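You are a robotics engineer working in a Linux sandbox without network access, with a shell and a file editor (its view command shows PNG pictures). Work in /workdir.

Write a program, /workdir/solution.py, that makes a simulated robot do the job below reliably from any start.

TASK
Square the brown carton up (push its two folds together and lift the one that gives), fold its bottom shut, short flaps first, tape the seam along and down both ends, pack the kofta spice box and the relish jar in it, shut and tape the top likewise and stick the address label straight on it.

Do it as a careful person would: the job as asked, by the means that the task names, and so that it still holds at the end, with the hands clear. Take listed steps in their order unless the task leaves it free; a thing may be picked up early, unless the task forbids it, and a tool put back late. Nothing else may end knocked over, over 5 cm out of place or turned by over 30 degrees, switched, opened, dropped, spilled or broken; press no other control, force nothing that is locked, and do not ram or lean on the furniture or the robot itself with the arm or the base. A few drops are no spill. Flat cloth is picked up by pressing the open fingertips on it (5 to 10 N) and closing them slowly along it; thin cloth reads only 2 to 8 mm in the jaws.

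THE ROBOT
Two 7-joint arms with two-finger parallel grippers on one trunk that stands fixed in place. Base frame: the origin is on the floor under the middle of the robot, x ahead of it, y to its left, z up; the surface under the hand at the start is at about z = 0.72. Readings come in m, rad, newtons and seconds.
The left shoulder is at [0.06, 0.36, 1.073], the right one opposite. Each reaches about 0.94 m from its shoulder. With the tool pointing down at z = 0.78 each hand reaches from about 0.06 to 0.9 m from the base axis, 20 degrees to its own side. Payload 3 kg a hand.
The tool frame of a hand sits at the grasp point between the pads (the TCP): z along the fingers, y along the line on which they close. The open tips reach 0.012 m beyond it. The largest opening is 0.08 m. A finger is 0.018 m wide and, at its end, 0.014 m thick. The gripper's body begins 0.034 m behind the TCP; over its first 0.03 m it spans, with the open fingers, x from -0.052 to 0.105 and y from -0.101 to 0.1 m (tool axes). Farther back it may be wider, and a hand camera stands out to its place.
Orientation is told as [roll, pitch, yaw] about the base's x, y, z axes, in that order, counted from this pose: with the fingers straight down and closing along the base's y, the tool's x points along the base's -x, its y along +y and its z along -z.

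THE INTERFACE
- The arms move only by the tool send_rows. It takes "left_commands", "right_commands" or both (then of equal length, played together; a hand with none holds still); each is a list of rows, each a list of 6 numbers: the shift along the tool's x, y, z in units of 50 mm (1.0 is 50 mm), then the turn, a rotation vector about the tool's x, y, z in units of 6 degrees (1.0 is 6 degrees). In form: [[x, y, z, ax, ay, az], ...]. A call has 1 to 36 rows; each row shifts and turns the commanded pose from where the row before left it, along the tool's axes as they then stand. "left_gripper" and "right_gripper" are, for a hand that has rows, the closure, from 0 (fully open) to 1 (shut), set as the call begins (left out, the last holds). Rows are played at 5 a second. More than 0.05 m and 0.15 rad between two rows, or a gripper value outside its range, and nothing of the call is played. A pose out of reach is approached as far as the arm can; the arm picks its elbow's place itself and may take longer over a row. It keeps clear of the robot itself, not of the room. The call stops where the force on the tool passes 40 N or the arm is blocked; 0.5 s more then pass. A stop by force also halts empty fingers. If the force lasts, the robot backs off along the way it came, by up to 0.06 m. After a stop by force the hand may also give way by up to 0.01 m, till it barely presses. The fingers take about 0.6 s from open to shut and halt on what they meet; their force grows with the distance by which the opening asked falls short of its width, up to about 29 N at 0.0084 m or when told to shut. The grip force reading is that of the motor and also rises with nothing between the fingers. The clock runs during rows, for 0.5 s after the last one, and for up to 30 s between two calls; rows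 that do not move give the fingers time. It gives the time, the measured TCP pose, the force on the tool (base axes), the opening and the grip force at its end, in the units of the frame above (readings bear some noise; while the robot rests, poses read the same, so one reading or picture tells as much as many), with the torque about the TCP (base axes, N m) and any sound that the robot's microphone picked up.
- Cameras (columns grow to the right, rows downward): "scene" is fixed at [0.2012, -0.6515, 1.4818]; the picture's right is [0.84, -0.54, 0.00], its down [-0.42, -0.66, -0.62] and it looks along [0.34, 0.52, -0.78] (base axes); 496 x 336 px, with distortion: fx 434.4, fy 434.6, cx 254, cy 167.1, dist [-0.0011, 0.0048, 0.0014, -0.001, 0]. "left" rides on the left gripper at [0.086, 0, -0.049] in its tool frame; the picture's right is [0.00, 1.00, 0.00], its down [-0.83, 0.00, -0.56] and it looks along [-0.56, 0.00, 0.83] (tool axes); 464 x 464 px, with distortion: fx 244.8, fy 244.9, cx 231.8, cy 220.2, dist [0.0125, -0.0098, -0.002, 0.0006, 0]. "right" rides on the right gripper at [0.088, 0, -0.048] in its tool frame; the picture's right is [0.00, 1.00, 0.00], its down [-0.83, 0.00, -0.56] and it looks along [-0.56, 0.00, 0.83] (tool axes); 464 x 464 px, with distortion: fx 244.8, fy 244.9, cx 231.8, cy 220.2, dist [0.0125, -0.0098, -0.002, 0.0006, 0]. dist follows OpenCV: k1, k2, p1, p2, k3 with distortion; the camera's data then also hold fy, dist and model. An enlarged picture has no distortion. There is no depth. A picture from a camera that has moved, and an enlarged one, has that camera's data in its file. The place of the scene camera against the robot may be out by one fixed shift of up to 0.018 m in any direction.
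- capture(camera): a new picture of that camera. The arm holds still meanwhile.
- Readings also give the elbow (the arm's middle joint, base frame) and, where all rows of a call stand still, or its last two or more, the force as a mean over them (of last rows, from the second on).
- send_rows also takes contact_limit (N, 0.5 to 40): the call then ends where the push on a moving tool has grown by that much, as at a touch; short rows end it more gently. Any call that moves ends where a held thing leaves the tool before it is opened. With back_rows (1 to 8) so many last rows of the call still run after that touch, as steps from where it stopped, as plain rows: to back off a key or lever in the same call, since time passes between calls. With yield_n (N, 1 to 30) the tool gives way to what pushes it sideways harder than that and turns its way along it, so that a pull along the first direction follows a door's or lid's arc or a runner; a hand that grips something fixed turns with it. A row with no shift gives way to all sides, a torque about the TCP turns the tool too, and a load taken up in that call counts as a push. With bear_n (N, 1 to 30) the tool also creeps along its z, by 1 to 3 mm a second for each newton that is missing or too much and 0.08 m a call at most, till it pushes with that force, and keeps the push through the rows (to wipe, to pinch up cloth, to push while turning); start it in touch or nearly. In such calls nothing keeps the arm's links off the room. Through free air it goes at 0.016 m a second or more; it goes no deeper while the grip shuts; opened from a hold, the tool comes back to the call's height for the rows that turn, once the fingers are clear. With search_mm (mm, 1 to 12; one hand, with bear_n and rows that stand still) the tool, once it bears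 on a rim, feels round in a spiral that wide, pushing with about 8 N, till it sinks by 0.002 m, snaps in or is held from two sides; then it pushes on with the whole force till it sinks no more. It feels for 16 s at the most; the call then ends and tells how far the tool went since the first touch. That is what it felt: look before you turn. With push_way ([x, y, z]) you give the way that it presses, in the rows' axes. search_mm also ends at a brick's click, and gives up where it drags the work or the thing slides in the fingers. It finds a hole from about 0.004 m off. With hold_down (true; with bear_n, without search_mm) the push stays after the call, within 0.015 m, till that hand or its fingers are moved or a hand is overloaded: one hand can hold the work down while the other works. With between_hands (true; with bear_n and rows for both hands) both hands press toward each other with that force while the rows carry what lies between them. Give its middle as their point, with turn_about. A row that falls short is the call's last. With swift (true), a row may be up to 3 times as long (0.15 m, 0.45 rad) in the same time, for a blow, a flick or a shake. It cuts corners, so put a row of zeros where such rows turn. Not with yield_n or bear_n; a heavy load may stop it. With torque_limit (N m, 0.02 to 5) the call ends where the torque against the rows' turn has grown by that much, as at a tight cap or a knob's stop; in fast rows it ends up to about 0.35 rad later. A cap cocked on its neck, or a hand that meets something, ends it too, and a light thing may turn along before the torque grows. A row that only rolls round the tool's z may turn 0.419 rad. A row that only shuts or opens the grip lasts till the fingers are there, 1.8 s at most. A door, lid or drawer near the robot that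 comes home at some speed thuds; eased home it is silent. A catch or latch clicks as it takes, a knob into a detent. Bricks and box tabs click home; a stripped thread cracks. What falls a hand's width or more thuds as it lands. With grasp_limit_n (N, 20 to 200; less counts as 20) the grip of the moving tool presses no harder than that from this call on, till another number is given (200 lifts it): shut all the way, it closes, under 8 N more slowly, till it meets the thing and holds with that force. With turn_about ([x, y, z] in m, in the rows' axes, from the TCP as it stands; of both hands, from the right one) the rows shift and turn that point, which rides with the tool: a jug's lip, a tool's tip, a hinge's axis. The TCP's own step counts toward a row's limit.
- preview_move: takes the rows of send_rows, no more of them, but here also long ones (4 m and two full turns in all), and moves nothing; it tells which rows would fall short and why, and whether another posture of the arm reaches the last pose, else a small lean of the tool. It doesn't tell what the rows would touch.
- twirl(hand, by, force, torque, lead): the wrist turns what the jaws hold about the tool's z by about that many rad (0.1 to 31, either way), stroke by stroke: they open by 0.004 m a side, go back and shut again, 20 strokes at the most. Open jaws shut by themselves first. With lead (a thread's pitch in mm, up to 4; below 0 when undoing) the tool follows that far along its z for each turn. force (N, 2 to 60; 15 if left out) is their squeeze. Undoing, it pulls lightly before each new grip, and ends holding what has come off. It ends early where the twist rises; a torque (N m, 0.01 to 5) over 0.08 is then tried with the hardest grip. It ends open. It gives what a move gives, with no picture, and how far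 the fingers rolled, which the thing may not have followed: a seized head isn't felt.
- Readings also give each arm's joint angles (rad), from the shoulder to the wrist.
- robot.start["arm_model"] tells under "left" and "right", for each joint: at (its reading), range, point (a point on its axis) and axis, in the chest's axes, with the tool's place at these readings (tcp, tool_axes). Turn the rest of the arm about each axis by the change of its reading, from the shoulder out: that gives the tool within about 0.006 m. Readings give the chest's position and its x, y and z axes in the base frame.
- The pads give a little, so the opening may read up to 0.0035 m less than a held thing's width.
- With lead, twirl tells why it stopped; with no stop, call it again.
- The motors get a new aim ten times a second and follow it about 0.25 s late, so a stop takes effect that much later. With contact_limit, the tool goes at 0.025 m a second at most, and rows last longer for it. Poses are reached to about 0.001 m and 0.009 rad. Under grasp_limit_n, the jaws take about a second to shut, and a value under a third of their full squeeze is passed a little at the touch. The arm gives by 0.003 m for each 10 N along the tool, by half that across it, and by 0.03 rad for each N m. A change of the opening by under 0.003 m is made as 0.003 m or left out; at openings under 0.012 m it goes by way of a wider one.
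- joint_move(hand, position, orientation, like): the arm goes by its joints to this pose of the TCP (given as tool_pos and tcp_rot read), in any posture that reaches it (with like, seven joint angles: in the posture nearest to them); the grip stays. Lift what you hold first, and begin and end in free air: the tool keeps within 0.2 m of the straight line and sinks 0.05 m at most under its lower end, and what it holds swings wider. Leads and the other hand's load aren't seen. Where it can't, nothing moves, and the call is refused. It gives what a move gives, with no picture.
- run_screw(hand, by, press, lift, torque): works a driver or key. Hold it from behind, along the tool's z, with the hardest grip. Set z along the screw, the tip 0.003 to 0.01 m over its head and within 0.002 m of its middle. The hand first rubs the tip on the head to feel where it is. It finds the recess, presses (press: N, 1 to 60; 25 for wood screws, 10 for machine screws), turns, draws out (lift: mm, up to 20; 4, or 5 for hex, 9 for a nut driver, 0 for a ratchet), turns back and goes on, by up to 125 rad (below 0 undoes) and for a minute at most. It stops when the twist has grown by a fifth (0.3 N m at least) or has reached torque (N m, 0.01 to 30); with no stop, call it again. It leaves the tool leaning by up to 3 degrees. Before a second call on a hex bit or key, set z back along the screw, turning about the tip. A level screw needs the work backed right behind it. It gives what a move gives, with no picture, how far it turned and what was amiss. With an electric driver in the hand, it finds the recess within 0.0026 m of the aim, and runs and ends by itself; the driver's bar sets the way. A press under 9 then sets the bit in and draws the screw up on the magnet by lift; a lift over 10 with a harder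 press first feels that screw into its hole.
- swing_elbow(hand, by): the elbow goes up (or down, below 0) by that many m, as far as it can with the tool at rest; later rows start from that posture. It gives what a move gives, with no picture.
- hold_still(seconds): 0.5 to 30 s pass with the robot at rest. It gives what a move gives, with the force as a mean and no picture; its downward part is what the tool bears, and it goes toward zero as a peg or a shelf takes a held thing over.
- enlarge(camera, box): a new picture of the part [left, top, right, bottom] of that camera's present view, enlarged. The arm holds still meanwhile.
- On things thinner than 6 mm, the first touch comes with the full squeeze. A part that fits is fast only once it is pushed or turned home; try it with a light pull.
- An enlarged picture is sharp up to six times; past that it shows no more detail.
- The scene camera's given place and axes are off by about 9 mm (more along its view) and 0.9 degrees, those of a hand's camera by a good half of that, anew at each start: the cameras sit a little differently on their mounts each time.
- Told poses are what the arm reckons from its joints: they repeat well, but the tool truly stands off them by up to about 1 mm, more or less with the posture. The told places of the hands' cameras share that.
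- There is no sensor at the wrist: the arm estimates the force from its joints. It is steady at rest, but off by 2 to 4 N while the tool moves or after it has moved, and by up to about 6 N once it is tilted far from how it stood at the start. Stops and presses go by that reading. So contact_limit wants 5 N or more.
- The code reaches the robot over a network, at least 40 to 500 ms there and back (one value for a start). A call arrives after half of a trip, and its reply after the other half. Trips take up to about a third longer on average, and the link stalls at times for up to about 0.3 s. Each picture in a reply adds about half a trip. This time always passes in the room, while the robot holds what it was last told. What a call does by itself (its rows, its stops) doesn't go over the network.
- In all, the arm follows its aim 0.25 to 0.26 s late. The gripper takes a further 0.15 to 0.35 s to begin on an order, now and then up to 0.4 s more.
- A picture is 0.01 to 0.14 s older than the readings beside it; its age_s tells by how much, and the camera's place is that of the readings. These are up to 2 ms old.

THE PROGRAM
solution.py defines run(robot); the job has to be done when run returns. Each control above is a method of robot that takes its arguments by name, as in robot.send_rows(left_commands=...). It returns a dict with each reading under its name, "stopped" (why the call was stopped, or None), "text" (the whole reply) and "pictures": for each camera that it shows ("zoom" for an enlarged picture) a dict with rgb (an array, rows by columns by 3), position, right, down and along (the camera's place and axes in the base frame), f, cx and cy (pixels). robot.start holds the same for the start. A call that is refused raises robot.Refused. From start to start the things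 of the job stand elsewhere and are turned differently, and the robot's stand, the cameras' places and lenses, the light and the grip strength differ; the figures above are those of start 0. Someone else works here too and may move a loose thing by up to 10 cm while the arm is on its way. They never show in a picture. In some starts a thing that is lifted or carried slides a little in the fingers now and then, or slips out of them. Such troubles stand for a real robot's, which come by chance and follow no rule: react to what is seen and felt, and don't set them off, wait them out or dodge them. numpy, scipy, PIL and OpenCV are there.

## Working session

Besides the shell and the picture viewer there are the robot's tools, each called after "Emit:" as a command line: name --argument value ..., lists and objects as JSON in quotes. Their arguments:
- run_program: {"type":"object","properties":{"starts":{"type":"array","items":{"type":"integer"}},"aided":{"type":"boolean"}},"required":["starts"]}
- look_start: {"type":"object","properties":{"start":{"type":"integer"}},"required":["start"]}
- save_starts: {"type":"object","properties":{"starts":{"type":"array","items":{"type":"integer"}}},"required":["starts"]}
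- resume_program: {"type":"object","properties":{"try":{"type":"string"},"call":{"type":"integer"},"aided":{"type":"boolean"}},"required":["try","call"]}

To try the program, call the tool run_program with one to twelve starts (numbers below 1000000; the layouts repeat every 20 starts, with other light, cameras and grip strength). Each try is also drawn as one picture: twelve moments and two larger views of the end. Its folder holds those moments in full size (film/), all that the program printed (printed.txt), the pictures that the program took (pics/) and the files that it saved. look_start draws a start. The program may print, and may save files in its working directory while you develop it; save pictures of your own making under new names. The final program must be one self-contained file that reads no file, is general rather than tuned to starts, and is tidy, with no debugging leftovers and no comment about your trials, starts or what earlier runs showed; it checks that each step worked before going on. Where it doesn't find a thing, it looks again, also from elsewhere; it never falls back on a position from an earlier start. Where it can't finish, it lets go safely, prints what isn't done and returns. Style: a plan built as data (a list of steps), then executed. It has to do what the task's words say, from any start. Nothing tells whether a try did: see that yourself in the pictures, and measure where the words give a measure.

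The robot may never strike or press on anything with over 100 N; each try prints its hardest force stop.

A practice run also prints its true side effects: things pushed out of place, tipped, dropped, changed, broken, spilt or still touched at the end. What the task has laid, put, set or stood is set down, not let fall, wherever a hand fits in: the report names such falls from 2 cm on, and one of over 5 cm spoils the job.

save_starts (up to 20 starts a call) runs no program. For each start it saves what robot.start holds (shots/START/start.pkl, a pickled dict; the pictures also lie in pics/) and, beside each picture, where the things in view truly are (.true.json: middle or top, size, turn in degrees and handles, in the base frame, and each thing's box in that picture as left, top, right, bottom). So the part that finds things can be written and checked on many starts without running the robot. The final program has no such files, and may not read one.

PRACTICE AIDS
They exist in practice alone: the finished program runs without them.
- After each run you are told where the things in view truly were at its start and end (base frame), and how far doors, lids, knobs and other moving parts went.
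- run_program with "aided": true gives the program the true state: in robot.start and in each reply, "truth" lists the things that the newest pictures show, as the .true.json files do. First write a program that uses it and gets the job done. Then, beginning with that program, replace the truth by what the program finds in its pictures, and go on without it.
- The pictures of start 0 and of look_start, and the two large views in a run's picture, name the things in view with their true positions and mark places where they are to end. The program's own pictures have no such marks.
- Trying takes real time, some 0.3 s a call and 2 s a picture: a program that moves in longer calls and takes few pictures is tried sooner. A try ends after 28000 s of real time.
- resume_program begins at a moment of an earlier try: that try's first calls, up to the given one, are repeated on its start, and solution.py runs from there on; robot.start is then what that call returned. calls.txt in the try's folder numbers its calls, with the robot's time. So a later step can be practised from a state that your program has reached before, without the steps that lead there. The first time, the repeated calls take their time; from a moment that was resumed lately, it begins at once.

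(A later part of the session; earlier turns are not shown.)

Emit:
run_program --starts '[0,1,2,3,4,5,6,7,8,9]' --aided true

```text
start 0: the program ran to its end; ended at 33 s after 18 calls; force stops 0; side effects: none; picture: runs/052_start0/film.png
truly, at the start (base frame, m): brown carton middle [0.537, -0.161, 0.722], turned -117.0 degrees; kofta spice box middle [0.514, 0.195, 0.74], turned -170.0 degrees; brown carton inside top [0.497, -0.141, 0.798], turned -117.0 degrees; relish jar middle [0.473, 0.052, 0.752], turned 155.0 degrees; address label middle [0.633, 0.122, 0.795], turned -118.0 degrees; brown carton back wall middle [0.469, -0.295, 0.731], turned to 178.0 degrees (shut 90.0, open 0.0); brown carton back bottom flap middle [0.389, -0.254, 0.731], turned to 0.0 degrees (shut 90.0, open 0.0); brown carton front bottom flap middle [0.458, -0.121, 0.722], turned to 0.0 degrees (shut 90.0, open 0.0); brown carton left wall middle [0.553, -0.13, 0.728], turned to 2.0 degrees (shut 90.0, open 0.0); brown carton left bottom flap middle [0.477, -0.091, 0.728], turned to 0.0 degrees (shut 90.0, open 0.0); brown carton right wall middle [0.452, -0.326, 0.724], turned to 2.0 degrees (shut 90.0, open 0.0); brown carton right bottom flap middle [0.377, -0.287, 0.724], turned to -0.0 degrees (shut 90.0, open 0.0); brown carton back top flap middle [0.548, -0.335, 0.731], turned to 0.0 degrees (shut 90.0, open 0.0); brown carton front top flap middle [0.616, -0.202, 0.722], turned to 0.0 degrees (shut 90.0, open 0.0); brown carton left top flap middle [0.628, -0.169, 0.728], turned to 0.0 degrees (shut 90.0, open 0.0); brown carton right top flap middle [0.528, -0.365, 0.724], turned to -0.0 degrees (shut 90.0, open 0.0)
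truly, at the end (base frame, m): brown carton middle [0.537, -0.161, 0.722], turned -117.0 degrees; kofta spice box middle [0.514, 0.195, 0.74], turned -170.0 degrees; brown carton inside top [0.497, -0.141, 0.798], turned -117.0 degrees; relish jar middle [0.473, 0.052, 0.752], turned 155.0 degrees; address label middle [0.633, 0.122, 0.795], turned -118.0 degrees; label feeder middle [0.656, 0.11, 0.757], turned -118.0 degrees; red tape gun middle [0.571, -0.652, 0.749], turned 35.0 degrees; brown carton left bottom flap middle [0.477, -0.091, 0.728], turned to 0.0 degrees (shut 90.0, open 0.0); brown carton left wall middle [0.553, -0.13, 0.728], turned to 2.0 degrees (shut 90.0, open 0.0); brown carton front bottom flap middle [0.458, -0.121, 0.722], turned to 0.0 degrees (shut 90.0, open 0.0); brown carton left top flap middle [0.628, -0.169, 0.728], turned to 0.0 degrees (shut 90.0, open 0.0); brown carton right top flap middle [0.528, -0.365, 0.724], turned to -0.0 degrees (shut 90.0, open 0.0); brown carton back top flap middle [0.548, -0.335, 0.731], turned to 0.0 degrees (shut 90.0, open 0.0); brown carton front top flap middle [0.616, -0.202, 0.722], turned to 0.0 degrees (shut 90.0, open 0.0); brown carton right wall middle [0.452, -0.326, 0.724], turned to 2.0 degrees (shut 90.0, open 0.0); brown carton back wall middle [0.469, -0.295, 0.731], turned to 178.0 degrees (shut 90.0, open 0.0)
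truly, parts that move: brown carton back wall turns from 90 (shut) to 0 (open) degrees: 178 at the start, 178 to 178 on the way, 178 at the end; brown carton back bottom flap turns from 90 (shut) to 0 (open) degrees: 0 at the start, 0 to 0 on the way, 0 at the end; brown carton front bottom flap turns from 90 (shut) to 0 (open) degrees: 0 at the start, 0 to 0 on the way, 0 at the end; brown carton left wall turns from 90 (shut) to 0 (open) degrees: 2 at the start, 2 to 2 on the way, 2 at the end; brown carton left bottom flap turns from 90 (shut) to 0 (open) degrees: 0 at the start, 0 to 0 on the way, 0 at the end; brown carton right wall turns from 90 (shut) to 0 (open) degrees: 2 at the start, 2 to 2 on the way, 2 at the end; brown carton right bottom flap turns from 90 (shut) to 0 (open) degrees: -0 at the start, -0 to -0 on the way, -0 at the end; brown carton back top flap turns from 90 (shut) to 0 (open) degrees: 0 at the start, 0 to 0 on the way, 0 at the end

start 1: the program ran to its end; ended at 35 s after 18 calls; force stops 0; side effects: none; picture: runs/052_start1/film.png
truly, at the start (base frame, m): brown carton middle [0.55, -0.175, 0.722], turned -90.0 degrees; kofta spice box middle [0.508, 0.16, 0.74], turned 68.0 degrees; brown carton inside top [0.505, -0.175, 0.798], turned -90.0 degrees; relish jar middle [0.414, 0.169, 0.752], turned 52.0 degrees; address label middle [0.645, 0.08, 0.795], turned -90.0 degrees; brown carton back wall middle [0.55, -0.325, 0.731], turned to 178.0 degrees (shut 90.0, open 0.0); brown carton left wall middle [0.55, -0.14, 0.728], turned to 2.0 degrees (shut 90.0, open 0.0); brown carton back top flap middle [0.639, -0.325, 0.731], turned to 0.0 degrees (shut 90.0, open 0.0); brown carton front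 top flap middle [0.639, -0.175, 0.722], turned to 0.0 degrees (shut 90.0, open 0.0); brown carton left top flap middle [0.635, -0.14, 0.728], turned to 0.0 degrees (shut 90.0, open 0.0); brown carton back bottom flap middle [0.461, -0.325, 0.731], turned to 0.0 degrees (shut 90.0, open 0.0); brown carton front bottom flap middle [0.461, -0.175, 0.722], turned to 0.0 degrees (shut 90.0, open 0.0); label feeder middle [0.671, 0.08, 0.757], turned -90.0 degrees; brown carton left bottom flap middle [0.465, -0.14, 0.728], turned to 0.0 degrees (shut 90.0, open 0.0); brown carton right bottom flap middle [0.465, -0.36, 0.724], turned to -0.0 degrees (shut 90.0, open 0.0); leaflet middle [0.899, -0.25, 0.853], turned -90.0 degrees
truly, at the end (base frame, m): brown carton middle [0.55, -0.175, 0.722], turned -90.0 degrees; kofta spice box middle [0.508, 0.16, 0.74], turned 68.0 degrees; brown carton inside top [0.505, -0.175, 0.798], turned -90.0 degrees; relish jar middle [0.414, 0.169, 0.752], turned 52.0 degrees; address label middle [0.645, 0.08, 0.795], turned -90.0 degrees; red tape gun middle [0.514, -0.606, 0.749], turned 10.0 degrees; label feeder middle [0.671, 0.08, 0.757], turned -90.0 degrees; brown carton left wall middle [0.55, -0.14, 0.728], turned to 2.0 degrees (shut 90.0, open 0.0); brown carton left top flap middle [0.635, -0.14, 0.728], turned to 0.0 degrees (shut 90.0, open 0.0); brown carton left bottom flap middle [0.465, -0.14, 0.728], turned to 0.0 degrees (shut 90.0, open 0.0); brown carton right wall middle [0.55, -0.36, 0.724], turned to 2.0 degrees (shut 90.0, open 0.0); brown carton right bottom flap middle [0.465, -0.36, 0.724], turned to -0.0 degrees (shut 90.0, open 0.0); brown carton front top flap middle [0.639, -0.175, 0.722], turned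 to 0.0 degrees (shut 90.0, open 0.0); brown carton back wall middle [0.55, -0.325, 0.731], turned to 178.0 degrees (shut 90.0, open 0.0); brown carton right top flap middle [0.635, -0.36, 0.724], turned to -0.0 degrees (shut 90.0, open 0.0); brown carton back bottom flap middle [0.461, -0.325, 0.731], turned to 0.0 degrees (shut 90.0, open 0.0)
truly, parts that move: brown carton back wall turns from 90 (shut) to 0 (open) degrees: 178 at the start, 178 to 178 on the way, 178 at the end; brown carton left wall turns from 90 (shut) to 0 (open) degrees: 2 at the start, 2 to 2 on the way, 2 at the end; brown carton back top flap turns from 90 (shut) to 0 (open) degrees: 0 at the start, 0 to 0 on the way, 0 at the end; brown carton front top flap turns from 90 (shut) to 0 (open) degrees: 0 at the start, 0 to 0 on the way, 0 at the end; brown carton left top flap turns from 90 (shut) to 0 (open) degrees: 0 at the start, 0 to 0 on the way, 0 at the end; brown carton back bottom flap turns from 90 (shut) to 0 (open) degrees: 0 at the start, 0 to 0 on the way, 0 at the end; brown carton front bottom flap turns from 90 (shut) to 0 (open) degrees: 0 at the start, 0 to 0 on the way, 0 at the end; brown carton left bottom flap turns from 90 (shut) to 0 (open) degrees: 0 at the start, 0 to 0 on the way, 0 at the end

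start 2: the program ran to its end; ended at 37 s after 18 calls; force stops 0; side effects: none; picture: runs/052_start2/film.png
truly, at the start (base frame, m): brown carton middle [0.513, -0.157, 0.722], turned -107.0 degrees; kofta spice box middle [0.416, 0.185, 0.74], turned -137.0 degrees; brown carton inside top [0.47, -0.145, 0.798], turned -107.0 degrees; relish jar middle [0.461, 0.05, 0.752], turned -33.0 degrees; address label middle [0.609, 0.102, 0.795], turned -112.0 degrees; label feeder middle [0.634, 0.093, 0.757], turned -112.0 degrees; brown carton back top flap middle [0.555, -0.326, 0.731], turned to 0.0 degrees (shut 90.0, open 0.0); leaflet middle [0.842, -0.198, 0.853], turned -91.0 degrees; brown carton front top flap middle [0.598, -0.183, 0.722], turned to 0.0 degrees (shut 90.0, open 0.0); brown carton left top flap middle [0.604, -0.148, 0.728], turned to 0.0 degrees (shut 90.0, open 0.0); brown carton right top flap middle [0.542, -0.359, 0.724], turned to -0.0 degrees (shut 90.0, open 0.0); brown carton back wall middle [0.47, -0.301, 0.731], turned to 178.0 degrees (shut 90.0, open 0.0); brown carton left wall middle [0.523, -0.124, 0.728], turned to 2.0 degrees (shut 90.0, open 0.0); brown carton left bottom flap middle [0.442, -0.1, 0.728], turned to 0.0 degrees (shut 90.0, open 0.0); brown carton right wall middle [0.46, -0.335, 0.724], turned to 2.0 degrees (shut 90.0, open 0.0); brown carton back bottom flap middle [0.385, -0.276, 0.731], turned to 0.0 degrees (shut 90.0, open 0.0)
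truly, at the end (base frame, m): brown carton middle [0.513, -0.157, 0.722], turned -107.0 degrees; kofta spice box middle [0.416, 0.185, 0.74], turned -137.0 degrees; brown carton inside top [0.47, -0.145, 0.798], turned -107.0 degrees; relish jar middle [0.461, 0.05, 0.752], turned -33.0 degrees; address label middle [0.609, 0.102, 0.795], turned -112.0 degrees; label feeder middle [0.634, 0.093, 0.757], turned -112.0 degrees; red tape gun middle [0.529, -0.511, 0.749], turned 12.0 degrees; brown carton left wall middle [0.523, -0.124, 0.728], turned to 2.0 degrees (shut 90.0, open 0.0); brown carton left top flap middle [0.604, -0.148, 0.728], turned to 0.0 degrees (shut 90.0, open 0.0); brown carton left bottom flap middle [0.442, -0.1, 0.728], turned to 0.0 degrees (shut 90.0, open 0.0); brown carton right top flap middle [0.542, -0.359, 0.724], turned to -0.0 degrees (shut 90.0, open 0.0); brown carton front top flap middle [0.598, -0.183, 0.722], turned to 0.0 degrees (shut 90.0, open 0.0); brown carton front bottom flap middle [0.428, -0.132, 0.722], turned to 0.0 degrees (shut 90.0, open 0.0); brown carton back top flap middle [0.555, -0.326, 0.731], turned to 0.0 degrees (shut 90.0, open 0.0); brown carton right wall middle [0.46, -0.335, 0.724], turned to 2.0 degrees (shut 90.0, open 0.0); brown carton back wall middle [0.47, -0.301, 0.731], turned to 178.0 degrees (shut 90.0, open 0.0)
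truly, parts that move: brown carton back top flap turns from 90 (shut) to 0 (open) degrees: 0 at the start, 0 to 0 on the way, 0 at the end; brown carton front top flap turns from 90 (shut) to 0 (open) degrees: 0 at the start, 0 to 0 on the way, 0 at the end; brown carton left top flap turns from 90 (shut) to 0 (open) degrees: 0 at the start, 0 to 0 on the way, 0 at the end; brown carton right top flap turns from 90 (shut) to 0 (open) degrees: -0 at the start, -0 to -0 on the way, -0 at the end; brown carton back wall turns from 90 (shut) to 0 (open) degrees: 178 at the start, 178 to 178 on the way, 178 at the end; brown carton left wall turns from 90 (shut) to 0 (open) degrees: 2 at the start, 2 to 2 on the way, 2 at the end; brown carton left bottom flap turns from 90 (shut) to 0 (open) degrees: 0 at the start, 0 to 0 on the way, 0 at the end; brown carton right wall turns from 90 (shut) to 0 (open) degrees: 2 at the start, 2 to 2 on the way, 2 at the end

start 3: the program ran to its end; ended at 40 s after 18 calls; force stops 0; side effects: none; picture: runs/052_start3/film.png
truly, at the start (base frame, m): brown carton middle [0.559, -0.137, 0.722], turned -120.0 degrees; kofta spice box middle [0.331, 0.099, 0.74], turned -86.0 degrees; brown carton inside top [0.521, -0.114, 0.798], turned -120.0 degrees; relish jar middle [0.464, 0.093, 0.752], turned 173.0 degrees; address label middle [0.595, 0.13, 0.795], turned -90.0 degrees; brown carton back wall middle [0.484, -0.266, 0.731], turned to 178.0 degrees (shut 90.0, open 0.0); brown carton back bottom flap middle [0.407, -0.221, 0.731], turned to 0.0 degrees (shut 90.0, open 0.0); brown carton back top flap middle [0.56, -0.311, 0.731], turned to 0.0 degrees (shut 90.0, open 0.0); brown carton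 right bottom flap middle [0.393, -0.254, 0.724], turned to -0.0 degrees (shut 90.0, open 0.0); brown carton front bottom flap middle [0.483, -0.092, 0.722], turned to 0.0 degrees (shut 90.0, open 0.0); brown carton front top flap middle [0.636, -0.182, 0.722], turned to 0.0 degrees (shut 90.0, open 0.0); brown carton left wall middle [0.577, -0.107, 0.728], turned to 2.0 degrees (shut 90.0, open 0.0); label feeder middle [0.621, 0.13, 0.757], turned -90.0 degrees; brown carton left bottom flap middle [0.504, -0.064, 0.728], turned to 0.0 degrees (shut 90.0, open 0.0); brown carton left top flap middle [0.65, -0.149, 0.728], turned to 0.0 degrees (shut 90.0, open 0.0); red tape gun middle [0.464, -0.556, 0.749], turned 10.0 degrees
truly, at the end (base frame, m): brown carton middle [0.559, -0.137, 0.722], turned -120.0 degrees; kofta spice box middle [0.331, 0.099, 0.74], turned -86.0 degrees; brown carton inside top [0.521, -0.114, 0.798], turned -120.0 degrees; relish jar middle [0.464, 0.093, 0.752], turned 173.0 degrees; address label middle [0.595, 0.13, 0.795], turned -90.0 degrees; red tape gun middle [0.464, -0.556, 0.749], turned 10.0 degrees; label feeder middle [0.621, 0.13, 0.757], turned -90.0 degrees; brown carton left bottom flap middle [0.504, -0.064, 0.728], turned to 0.0 degrees (shut 90.0, open 0.0); brown carton left wall middle [0.577, -0.107, 0.728], turned to 2.0 degrees (shut 90.0, open 0.0); brown carton front bottom flap middle [0.483, -0.092, 0.722], turned to 0.0 degrees (shut 90.0, open 0.0); brown carton left top flap middle [0.65, -0.149, 0.728], turned to 0.0 degrees (shut 90.0, open 0.0); brown carton front top flap middle [0.636, -0.182, 0.722], turned to 0.0 degrees (shut 90.0, open 0.0); brown carton right top flap middle [0.539, -0.339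, 0.724], turned to -0.0 degrees (shut 90.0, open 0.0); brown carton back top flap middle [0.56, -0.311, 0.731], turned to 0.0 degrees (shut 90.0, open 0.0); brown carton right wall middle [0.466, -0.297, 0.724], turned to 2.0 degrees (shut 90.0, open 0.0); leaflet middle [0.849, -0.2, 0.853], turned -90.0 degrees
truly, parts that move: brown carton back wall turns from 90 (shut) to 0 (open) degrees: 178 at the start, 178 to 178 on the way, 178 at the end; brown carton back bottom flap turns from 90 (shut) to 0 (open) degrees: 0 at the start, 0 to 0 on the way, 0 at the end; brown carton back top flap turns from 90 (shut) to 0 (open) degrees: 0 at the start, 0 to 0 on the way, 0 at the end; brown carton right bottom flap turns from 90 (shut) to 0 (open) degrees: -0 at the start, -0 to -0 on the way, -0 at the end; brown carton front bottom flap turns from 90 (shut) to 0 (open) degrees: 0 at the start, 0 to 0 on the way, 0 at the end; brown carton front top flap turns from 90 (shut) to 0 (open) degrees: 0 at the start, 0 to 0 on the way, 0 at the end; brown carton left wall turns from 90 (shut) to 0 (open) degrees: 2 at the start, 2 to 2 on the way, 2 at the end; brown carton left bottom flap turns from 90 (shut) to 0 (open) degrees: 0 at the start, 0 to 0 on the way, 0 at the end

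start 4: the program ran to its end; ended at 32 s after 18 calls; force stops 0; side effects: none; picture: runs/052_start4/film.png
truly, at the start (base frame, m): brown carton middle [0.493, -0.256, 0.722], turned -70.0 degrees; kofta spice box middle [0.499, 0.092, 0.74], turned 28.0 degrees; brown carton inside top [0.451, -0.271, 0.798], turned -70.0 degrees; relish jar middle [0.503, -0.029, 0.752], turned -13.0 degrees; address label middle [0.654, 0.001, 0.795], turned -65.0 degrees; label feeder middle [0.678, 0.012, 0.757], turned -65.0 degrees; brown carton left bottom flap middle [0.401, -0.251, 0.728], turned to 0.0 degrees (shut 90.0, open 0.0); brown carton front bottom flap middle [0.41, -0.286, 0.722], turned to 0.0 degrees (shut 90.0, open 0.0); brown carton back bottom flap middle [0.46, -0.427, 0.731], turned to 0.0 degrees (shut 90.0, open 0.0); brown carton left wall middle [0.481, -0.223, 0.728], turned to 2.0 degrees (shut 90.0, open 0.0); brown carton back wall middle [0.543, -0.397, 0.731], turned to 178.0 degrees (shut 90.0, open 0.0); brown carton right bottom flap middle [0.475, -0.459, 0.724], turned to -0.0 degrees (shut 90.0, open 0.0); brown carton left top flap middle [0.562, -0.194, 0.728], turned to 0.0 degrees (shut 90.0, open 0.0); brown carton front top flap middle [0.577, -0.226, 0.722], turned to 0.0 degrees (shut 90.0, open 0.0); brown carton back top flap middle [0.627, -0.367, 0.731], turned to 0.0 degrees (shut 90.0, open 0.0); red tape gun middle [0.518, -0.606, 0.749], turned 13.0 degrees
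truly, at the end (base frame, m): brown carton middle [0.493, -0.256, 0.722], turned -70.0 degrees; kofta spice box middle [0.499, 0.092, 0.74], turned 28.0 degrees; brown carton inside top [0.451, -0.271, 0.798], turned -70.0 degrees; relish jar middle [0.503, -0.029, 0.752], turned -13.0 degrees; address label middle [0.654, 0.001, 0.795], turned -65.0 degrees; red tape gun middle [0.518, -0.606, 0.749], turned 13.0 degrees; label feeder middle [0.678, 0.012, 0.757], turned -65.0 degrees; brown carton right bottom flap middle [0.475, -0.459, 0.724], turned to -0.0 degrees (shut 90.0, open 0.0); brown carton back bottom flap middle [0.46, -0.427, 0.731], turned to 0.0 degrees (shut 90.0, open 0.0); brown carton back wall middle [0.543, -0.397, 0.731], turned to 178.0 degrees (shut 90.0, open 0.0); brown carton back top flap middle [0.627, -0.367, 0.731], turned to 0.0 degrees (shut 90.0, open 0.0); brown carton left top flap middle [0.562, -0.194, 0.728], turned to 0.0 degrees (shut 90.0, open 0.0); brown carton front top flap middle [0.577, -0.226, 0.722], turned to 0.0 degrees (shut 90.0, open 0.0); brown carton left wall middle [0.481, -0.223, 0.728], turned to 2.0 degrees (shut 90.0, open 0.0); leaflet middle [0.807, -0.348, 0.853], turned -93.0 degrees; brown carton front bottom flap middle [0.41, -0.286, 0.722], turned to 0.0 degrees (shut 90.0, open 0.0)
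truly, parts that move: brown carton left bottom flap turns from 90 (shut) to 0 (open) degrees: 0 at the start, 0 to 0 on the way, 0 at the end; brown carton front bottom flap turns from 90 (shut) to 0 (open) degrees: 0 at the start, 0 to 0 on the way, 0 at the end; brown carton back bottom flap turns from 90 (shut) to 0 (open) degrees: 0 at the start, 0 to 0 on the way, 0 at the end; brown carton left wall turns from 90 (shut) to 0 (open) degrees: 2 at the start, 2 to 2 on the way, 2 at the end; brown carton back wall turns from 90 (shut) to 0 (open) degrees: 178 at the start, 178 to 178 on the way, 178 at the end; brown carton right bottom flap turns from 90 (shut) to 0 (open) degrees: -0 at the start, -0 to -0 on the way, -0 at the end; brown carton left top flap turns from 90 (shut) to 0 (open) degrees: 0 at the start, 0 to 0 on the way, 0 at the end; brown carton front top flap turns from 90 (shut) to 0 (open) degrees: 0 at the start, 0 to 0 on the way, 0 at the end

start 5: the program ran to its end; ended at 37 s after 18 calls; force stops 0; side effects: none; picture: runs/052_start5/film.png
truly, at the start (base frame, m): brown carton middle [0.518, -0.052, 0.722], turned -110.0 degrees; kofta spice box middle [0.519, 0.266, 0.74], turned -146.0 degrees; brown carton inside top [0.476, -0.037, 0.798], turned -110.0 degrees; relish jar middle [0.537, 0.155, 0.752], turned 51.0 degrees; address label middle [0.677, 0.128, 0.795], turned -95.0 degrees; leaflet middle [0.893, -0.073, 0.853], turned -89.0 degrees; brown carton front top flap middle [0.602, -0.083, 0.722], turned to 0.0 degrees (shut 90.0, open 0.0); brown carton left top flap middle [0.61, -0.048, 0.728], turned to 0.0 degrees (shut 90.0, open 0.0); brown carton back top flap middle [0.55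, -0.224, 0.731], turned to 0.0 degrees (shut 90.0, open 0.0); label feeder middle [0.702, 0.126, 0.757], turned -95.0 degrees; brown carton right top flap middle [0.535, -0.255, 0.724], turned to -0.0 degrees (shut 90.0, open 0.0); brown carton left wall middle [0.53, -0.019, 0.728], turned to 2.0 degrees (shut 90.0, open 0.0); brown carton back wall middle [0.467, -0.193, 0.731], turned to 178.0 degrees (shut 90.0, open 0.0); brown carton right wall middle [0.455, -0.226, 0.724], turned to 2.0 degrees (shut 90.0, open 0.0); brown carton left bottom flap middle [0.45, 0.01, 0.728], turned to 0.0 degrees (shut 90.0, open 0.0); brown carton front bottom flap middle [0.435, -0.022, 0.722], turned to 0.0 degrees (shut 90.0, open 0.0)
truly, at the end (base frame, m): brown carton middle [0.518, -0.052, 0.722], turned -110.0 degrees; kofta spice box middle [0.519, 0.266, 0.74], turned -146.0 degrees; brown carton inside top [0.476, -0.037, 0.798], turned -110.0 degrees; relish jar middle [0.537, 0.155, 0.752], turned 51.0 degrees; address label middle [0.677, 0.128, 0.795], turned -95.0 degrees; brown carton left wall middle [0.53, -0.019, 0.728], turned to 2.0 degrees (shut 90.0, open 0.0); brown carton left top flap middle [0.61, -0.048, 0.728], turned to 0.0 degrees (shut 90.0, open 0.0); red tape gun middle [0.589, -0.467, 0.749], turned 4.0 degrees; label feeder middle [0.702, 0.126, 0.757], turned -95.0 degrees; brown carton front top flap middle [0.602, -0.083, 0.722], turned to 0.0 degrees (shut 90.0, open 0.0); brown carton left bottom flap middle [0.45, 0.01, 0.728], turned to 0.0 degrees (shut 90.0, open 0.0); brown carton front bottom flap middle [0.435, -0.022, 0.722], turned to 0.0 degrees (shut 90.0, open 0.0); brown carton back wall middle [0.467, -0.193, 0.731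], turned to 178.0 degrees (shut 90.0, open 0.0); brown carton back top flap middle [0.55, -0.224, 0.731], turned to 0.0 degrees (shut 90.0, open 0.0); leaflet middle [0.893, -0.073, 0.853], turned -89.0 degrees; brown carton back bottom flap middle [0.383, -0.163, 0.731], turned to 0.0 degrees (shut 90.0, open 0.0)
truly, parts that move: brown carton front top flap turns from 90 (shut) to 0 (open) degrees: 0 at the start, 0 to 0 on the way, 0 at the end; brown carton left top flap turns from 90 (shut) to 0 (open) degrees: 0 at the start, 0 to 0 on the way, 0 at the end; brown carton back top flap turns from 90 (shut) to 0 (open) degrees: 0 at the start, 0 to 0 on the way, 0 at the end; brown carton right top flap turns from 90 (shut) to 0 (open) degrees: -0 at the start, -0 to -0 on the way, -0 at the end; brown carton left wall turns from 90 (shut) to 0 (open) degrees: 2 at the start, 2 to 2 on the way, 2 at the end; brown carton back wall turns from 90 (shut) to 0 (open) degrees: 178 at the start, 178 to 178 on the way, 178 at the end; brown carton right wall turns from 90 (shut) to 0 (open) degrees: 2 at the start, 2 to 2 on the way, 2 at the end; brown carton left bottom flap turns from 90 (shut) to 0 (open) degrees: 0 at the start, 0 to 0 on the way, 0 at the end

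start 6: the program ran to its end; ended at 33 s after 18 calls; force stops 0; side effects: none; picture: runs/052_start6/film.png
truly, at the start (base frame, m): brown carton middle [0.6, -0.125, 0.722], turned -90.0 degrees; kofta spice box middle [0.475, 0.192, 0.74], turned 3.0 degrees; brown carton inside top [0.555, -0.125, 0.798], turned -90.0 degrees; relish jar middle [0.496, 0.027, 0.752], turned 95.0 degrees; address label middle [0.695, 0.13, 0.795], turned -90.0 degrees; label feeder middle [0.721, 0.13, 0.757], turned -90.0 degrees; brown carton back bottom flap middle [0.511, -0.275, 0.731], turned to 0.0 degrees (shut 90.0, open 0.0); brown carton front bottom flap middle [0.511, -0.125, 0.722], turned to 0.0 degrees (shut 90.0, open 0.0); brown carton left bottom flap middle [0.515, -0.09, 0.728], turned to 0.0 degrees (shut 90.0, open 0.0); brown carton right bottom flap middle [0.515, -0.31, 0.724], turned to -0.0 degrees (shut 90.0, open 0.0); brown carton back wall middle [0.6, -0.275, 0.731], turned to 178.0 degrees (shut 90.0, open 0.0); brown carton left wall middle [0.6, -0.09, 0.728], turned to 2.0 degrees (shut 90.0, open 0.0); brown carton right wall middle [0.6, -0.31, 0.724], turned to 2.0 degrees (shut 90.0, open 0.0); brown carton back top flap middle [0.689, -0.275, 0.731], turned to 0.0 degrees (shut 90.0, open 0.0); brown carton left top flap middle [0.685, -0.09, 0.728], turned to 0.0 degrees (shut 90.0, open 0.0); brown carton front top flap middle [0.689, -0.125, 0.722], turned to 0.0 degrees (shut 90.0, open 0.0)
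truly, at the end (base frame, m): brown carton middle [0.6, -0.125, 0.722], turned -90.0 degrees; kofta spice box middle [0.475, 0.192, 0.74], turned 3.0 degrees; brown carton inside top [0.555, -0.125, 0.798], turned -90.0 degrees; relish jar middle [0.496, 0.027, 0.752], turned 95.0 degrees; address label middle [0.695, 0.13, 0.795], turned -90.0 degrees; red tape gun middle [0.564, -0.556, 0.749], turned 10.0 degrees; brown carton left wall middle [0.6, -0.09, 0.728], turned to 2.0 degrees (shut 90.0, open 0.0); brown carton left bottom flap middle [0.515, -0.09, 0.728], turned to 0.0 degrees (shut 90.0, open 0.0); label feeder middle [0.721, 0.13, 0.757], turned -90.0 degrees; brown carton left top flap middle [0.685, -0.09, 0.728], turned to 0.0 degrees (shut 90.0, open 0.0); brown carton front bottom flap middle [0.511, -0.125, 0.722], turned to 0.0 degrees (shut 90.0, open 0.0); brown carton front top flap middle [0.689, -0.125, 0.722], turned to 0.0 degrees (shut 90.0, open 0.0); brown carton right bottom flap middle [0.515, -0.31, 0.724], turned to -0.0 degrees (shut 90.0, open 0.0); brown carton right wall middle [0.6, -0.31, 0.724], turned to 2.0 degrees (shut 90.0, open 0.0); brown carton back bottom flap middle [0.511, -0.275, 0.731], turned to 0.0 degrees (shut 90.0, open 0.0); brown carton back wall middle [0.6, -0.275, 0.731], turned to 178.0 degrees (shut 90.0, open 0.0)
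truly, parts that move: brown carton back bottom flap turns from 90 (shut) to 0 (open) degrees: 0 at the start, 0 to 0 on the way, 0 at the end; brown carton front bottom flap turns from 90 (shut) to 0 (open) degrees: 0 at the start, 0 to 0 on the way, 0 at the end; brown carton left bottom flap turns from 90 (shut) to 0 (open) degrees: 0 at the start, 0 to 0 on the way, 0 at the end; brown carton right bottom flap turns from 90 (shut) to 0 (open) degrees: -0 at the start, -0 to -0 on the way, -0 at the end; brown carton back wall turns from 90 (shut) to 0 (open) degrees: 178 at the start, 178 to 178 on the way, 178 at the end; brown carton left wall turns from 90 (shut) to 0 (open) degrees: 2 at the start, 2 to 2 on the way, 2 at the end; brown carton right wall turns from 90 (shut) to 0 (open) degrees: 2 at the start, 2 to 2 on the way, 2 at the end; brown carton back top flap turns from 90 (shut) to 0 (open) degrees: 0 at the start, 0 to 0 on the way, 0 at the end

start 7: the program ran to its end; ended at 37 s after 18 calls; force stops 0; side effects: none; picture: runs/052_start7/film.png
truly, at the start (base frame, m): brown carton middle [0.489, -0.215, 0.722], turned -86.0 degrees; kofta spice box middle [0.405, 0.08, 0.74], turned 60.0 degrees; brown carton inside top [0.444, -0.219, 0.798], turned -86.0 degrees; relish jar middle [0.4, -0.021, 0.752], turned 126.0 degrees; address label middle [0.587, -0.024, 0.795], turned -92.0 degrees; brown carton back wall middle [0.5, -0.365, 0.731], turned to 178.0 degrees (shut 90.0, open 0.0); brown carton back bottom flap middle [0.411, -0.371, 0.731], turned to 0.0 degrees (shut 90.0, open 0.0); label feeder middle [0.613, -0.025, 0.757], turned -92.0 degrees; brown carton left wall middle [0.486, -0.18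, 0.728], turned to 2.0 degrees (shut 90.0, open 0.0); brown carton front bottom flap middle [0.4, -0.222, 0.722], turned to 0.0 degrees (shut 90.0, open 0.0); brown carton left bottom flap middle [0.401, -0.187, 0.728], turned to 0.0 degrees (shut 90.0, open 0.0); brown carton right bottom flap middle [0.417, -0.406, 0.724], turned to -0.0 degrees (shut 90.0, open 0.0); brown carton back top flap middle [0.588, -0.358, 0.731], turned to 0.0 degrees (shut 90.0, open 0.0); brown carton front top flap middle [0.577, -0.209, 0.722], turned to 0.0 degrees (shut 90.0, open 0.0); brown carton left top flap middle [0.571, -0.174, 0.728], turned to 0.0 degrees (shut 90.0, open 0.0); brown carton right top flap middle [0.587, -0.394, 0.724], turned to -0.0 degrees (shut 90.0, open 0.0)
truly, at the end (base frame, m): brown carton middle [0.489, -0.215, 0.722], turned -86.0 degrees; kofta spice box middle [0.405, 0.08, 0.74], turned 60.0 degrees; brown carton inside top [0.444, -0.219, 0.798], turned -86.0 degrees; relish jar middle [0.4, -0.021, 0.752], turned 126.0 degrees; address label middle [0.587, -0.024, 0.795], turned -92.0 degrees; label feeder middle [0.613, -0.025, 0.757], turned -92.0 degrees; red tape gun middle [0.476, -0.559, 0.749], turned 11.0 degrees; brown carton right wall middle [0.502, -0.4, 0.724], turned to 2.0 degrees (shut 90.0, open 0.0); brown carton right top flap middle [0.587, -0.394, 0.724], turned to -0.0 degrees (shut 90.0, open 0.0); brown carton back wall middle [0.5, -0.365, 0.731], turned to 178.0 degrees (shut 90.0, open 0.0); brown carton right bottom flap middle [0.417, -0.406, 0.724], turned to -0.0 degrees (shut 90.0, open 0.0); brown carton left top flap middle [0.571, -0.174, 0.728], turned to 0.0 degrees (shut 90.0, open 0.0); brown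 carton back top flap middle [0.588, -0.358, 0.731], turned to 0.0 degrees (shut 90.0, open 0.0); brown carton back bottom flap middle [0.411, -0.371, 0.731], turned to 0.0 degrees (shut 90.0, open 0.0); brown carton left wall middle [0.486, -0.18, 0.728], turned to 2.0 degrees (shut 90.0, open 0.0); brown carton front top flap middle [0.577, -0.209, 0.722], turned to 0.0 degrees (shut 90.0, open 0.0)
truly, parts that move: brown carton back wall turns from 90 (shut) to 0 (open) degrees: 178 at the start, 178 to 178 on the way, 178 at the end; brown carton back bottom flap turns from 90 (shut) to 0 (open) degrees: 0 at the start, 0 to 0 on the way, 0 at the end; brown carton left wall turns from 90 (shut) to 0 (open) degrees: 2 at the start, 2 to 2 on the way, 2 at the end; brown carton front bottom flap turns from 90 (shut) to 0 (open) degrees: 0 at the start, 0 to 0 on the way, 0 at the end; brown carton left bottom flap turns from 90 (shut) to 0 (open) degrees: 0 at the start, 0 to 0 on the way, 0 at the end; brown carton right bottom flap turns from 90 (shut) to 0 (open) degrees: -0 at the start, -0 to -0 on the way, -0 at the end; brown carton back top flap turns from 90 (shut) to 0 (open) degrees: 0 at the start, 0 to 0 on the way, 0 at the end; brown carton front top flap turns from 90 (shut) to 0 (open) degrees: 0 at the start, 0 to 0 on the way, 0 at the end

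start 8: the program ran to its end; ended at 33 s after 18 calls; force stops 0; side effects: none; picture: runs/052_start8/film.png
truly, at the start (base frame, m): brown carton middle [0.51, -0.131, 0.722], turned -108.0 degrees; kofta spice box middle [0.389, 0.166, 0.74], turned -67.0 degrees; brown carton inside top [0.467, -0.117, 0.798], turned -108.0 degrees; relish jar middle [0.53, 0.296, 0.752], turned -72.0 degrees; address label middle [0.543, 0.103, 0.795], turned -83.0 degrees; label feeder middle [0.569, 0.106, 0.757], turned -83.0 degrees; brown carton back top flap middle [0.547, -0.302, 0.731], turned to 0.0 degrees (shut 90.0, open 0.0); leaflet middle [0.82, -0.134, 0.853], turned -88.0 degrees; brown carton front top flap middle [0.594, -0.159, 0.722], turned to 0.0 degrees (shut 90.0, open 0.0); brown carton right top flap middle [0.533, -0.334, 0.724], turned to -0.0 degrees (shut 90.0, open 0.0); brown carton left top flap middle [0.602, -0.125, 0.728], turned to 0.0 degrees (shut 90.0, open 0.0); brown carton back wall middle [0.463, -0.274, 0.731], turned to 178.0 degrees (shut 90.0, open 0.0); brown carton right wall middle [0.452, -0.307, 0.724], turned to 2.0 degrees (shut 90.0, open 0.0); brown carton left wall middle [0.521, -0.098, 0.728], turned to 2.0 degrees (shut 90.0, open 0.0); red tape gun middle [0.494, -0.498, 0.749], turned 8.0 degrees; brown carton back bottom flap middle [0.379, -0.246, 0.731], turned to 0.0 degrees (shut 90.0, open 0.0)
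truly, at the end (base frame, m): brown carton middle [0.51, -0.131, 0.722], turned -108.0 degrees; kofta spice box middle [0.389, 0.166, 0.74], turned -67.0 degrees; brown carton inside top [0.467, -0.117, 0.798], turned -108.0 degrees; relish jar middle [0.53, 0.296, 0.752], turned -72.0 degrees; address label middle [0.543, 0.103, 0.795], turned -83.0 degrees; label feeder middle [0.569, 0.106, 0.757], turned -83.0 degrees; red tape gun middle [0.494, -0.498, 0.749], turned 8.0 degrees; brown carton left wall middle [0.521, -0.098, 0.728], turned to 2.0 degrees (shut 90.0, open 0.0); brown carton left top flap middle [0.602, -0.125, 0.728], turned to 0.0 degrees (shut 90.0, open 0.0); brown carton left bottom flap middle [0.44, -0.072, 0.728], turned to 0.0 degrees (shut 90.0, open 0.0); brown carton front top flap middle [0.594, -0.159, 0.722], turned to 0.0 degrees (shut 90.0, open 0.0); brown carton front bottom flap middle [0.425, -0.104, 0.722], turned to 0.0 degrees (shut 90.0, open 0.0); leaflet middle [0.82, -0.134, 0.853], turned -88.0 degrees; brown carton right top flap middle [0.533, -0.334, 0.724], turned to -0.0 degrees (shut 90.0, open 0.0); brown carton back top flap middle [0.547, -0.302, 0.731], turned to 0.0 degrees (shut 90.0, open 0.0); brown carton right wall middle [0.452, -0.307, 0.724], turned to 2.0 degrees (shut 90.0, open 0.0)
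truly, parts that move: brown carton back top flap turns from 90 (shut) to 0 (open) degrees: 0 at the start, 0 to 0 on the way, 0 at the end; brown carton front top flap turns from 90 (shut) to 0 (open) degrees: 0 at the start, 0 to 0 on the way, 0 at the end; brown carton right top flap turns from 90 (shut) to 0 (open) degrees: -0 at the start, -0 to -0 on the way, -0 at the end; brown carton left top flap turns from 90 (shut) to 0 (open) degrees: 0 at the start, 0 to 0 on the way, 0 at the end; brown carton back wall turns from 90 (shut) to 0 (open) degrees: 178 at the start, 178 to 178 on the way, 178 at the end; brown carton right wall turns from 90 (shut) to 0 (open) degrees: 2 at the start, 2 to 2 on the way, 2 at the end; brown carton left wall turns from 90 (shut) to 0 (open) degrees: 2 at the start, 2 to 2 on the way, 2 at the end; brown carton back bottom flap turns from 90 (shut) to 0 (open) degrees: 0 at the start, 0 to 0 on the way, 0 at the end

start 9: the program ran to its end; ended at 32 s after 18 calls; force stops 0; side effects: none; picture: runs/052_start9/film.png
truly, at the start (base frame, m): brown carton middle [0.569, -0.215, 0.722], turned -96.0 degrees; kofta spice box middle [0.6, -0.003, 0.74], turned -99.0 degrees; brown carton inside top [0.525, -0.21, 0.798], turned -96.0 degrees; relish jar middle [0.611, 0.164, 0.752], turned -70.0 degrees; address label middle [0.722, 0.043, 0.795], turned -79.0 degrees; brown carton back wall middle [0.552, -0.363, 0.731], turned to 178.0 degrees (shut 90.0, open 0.0); brown carton back bottom flap middle [0.464, -0.354, 0.731], turned to 0.0 degrees (shut 90.0, open 0.0); brown carton right wall middle [0.548, -0.399, 0.724], turned to 2.0 degrees (shut 90.0, open 0.0); brown carton back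 top flap middle [0.641, -0.373, 0.731], turned to 0.0 degrees (shut 90.0, open 0.0); brown carton right bottom flap middle [0.464, -0.389, 0.724], turned to -0.0 degrees (shut 90.0, open 0.0); brown carton left wall middle [0.573, -0.18, 0.728], turned to 2.0 degrees (shut 90.0, open 0.0); brown carton front bottom flap middle [0.481, -0.205, 0.722], turned to 0.0 degrees (shut 90.0, open 0.0); brown carton front top flap middle [0.657, -0.224, 0.722], turned to 0.0 degrees (shut 90.0, open 0.0); brown carton left bottom flap middle [0.489, -0.17, 0.728], turned to 0.0 degrees (shut 90.0, open 0.0); brown carton left top flap middle [0.658, -0.189, 0.728], turned to 0.0 degrees (shut 90.0, open 0.0); label feeder middle [0.748, 0.047, 0.757], turned -79.0 degrees
truly, at the end (base frame, m): brown carton middle [0.569, -0.215, 0.722], turned -96.0 degrees; kofta spice box middle [0.6, -0.003, 0.74], turned -99.0 degrees; brown carton inside top [0.525, -0.21, 0.798], turned -96.0 degrees; relish jar middle [0.611, 0.164, 0.752], turned -70.0 degrees; address label middle [0.722, 0.043, 0.795], turned -79.0 degrees; red tape gun middle [0.617, -0.566, 0.749], turned -12.0 degrees; label feeder middle [0.748, 0.047, 0.757], turned -79.0 degrees; brown carton right wall middle [0.548, -0.399, 0.724], turned to 2.0 degrees (shut 90.0, open 0.0); brown carton right bottom flap middle [0.464, -0.389, 0.724], turned to -0.0 degrees (shut 90.0, open 0.0); brown carton back wall middle [0.552, -0.363, 0.731], turned to 178.0 degrees (shut 90.0, open 0.0); brown carton right top flap middle [0.633, -0.408, 0.724], turned to -0.0 degrees (shut 90.0, open 0.0); brown carton left wall middle [0.573, -0.18, 0.728], turned to 2.0 degrees (shut 90.0, open 0.0); brown carton back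 bottom flap middle [0.464, -0.354, 0.731], turned to 0.0 degrees (shut 90.0, open 0.0); brown carton left bottom flap middle [0.489, -0.17, 0.728], turned to 0.0 degrees (shut 90.0, open 0.0); brown carton back top flap middle [0.641, -0.373, 0.731], turned to 0.0 degrees (shut 90.0, open 0.0); brown carton left top flap middle [0.658, -0.189, 0.728], turned to 0.0 degrees (shut 90.0, open 0.0)
truly, parts that move: brown carton back wall turns from 90 (shut) to 0 (open) degrees: 178 at the start, 178 to 178 on the way, 178 at the end; brown carton back bottom flap turns from 90 (shut) to 0 (open) degrees: 0 at the start, 0 to 0 on the way, 0 at the end; brown carton right wall turns from 90 (shut) to 0 (open) degrees: 2 at the start, 2 to 2 on the way, 2 at the end; brown carton back top flap turns from 90 (shut) to 0 (open) degrees: 0 at the start, 0 to 0 on the way, 0 at the end; brown carton right bottom flap turns from 90 (shut) to 0 (open) degrees: -0 at the start, -0 to -0 on the way, -0 at the end; brown carton left wall turns from 90 (shut) to 0 (open) degrees: 2 at the start, 2 to 2 on the way, 2 at the end; brown carton front bottom flap turns from 90 (shut) to 0 (open) degrees: 0 at the start, 0 to 0 on the way, 0 at the end; brown carton front top flap turns from 90 (shut) to 0 (open) degrees: 0 at the start, 0 to 0 on the way, 0 at the end
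```

```bash
ls /workdir/runs | tail -10
```

```text
052_start0
052_start1
052_start2
052_start3
052_start4
052_start5
052_start6
052_start7
052_start8
052_start9
```

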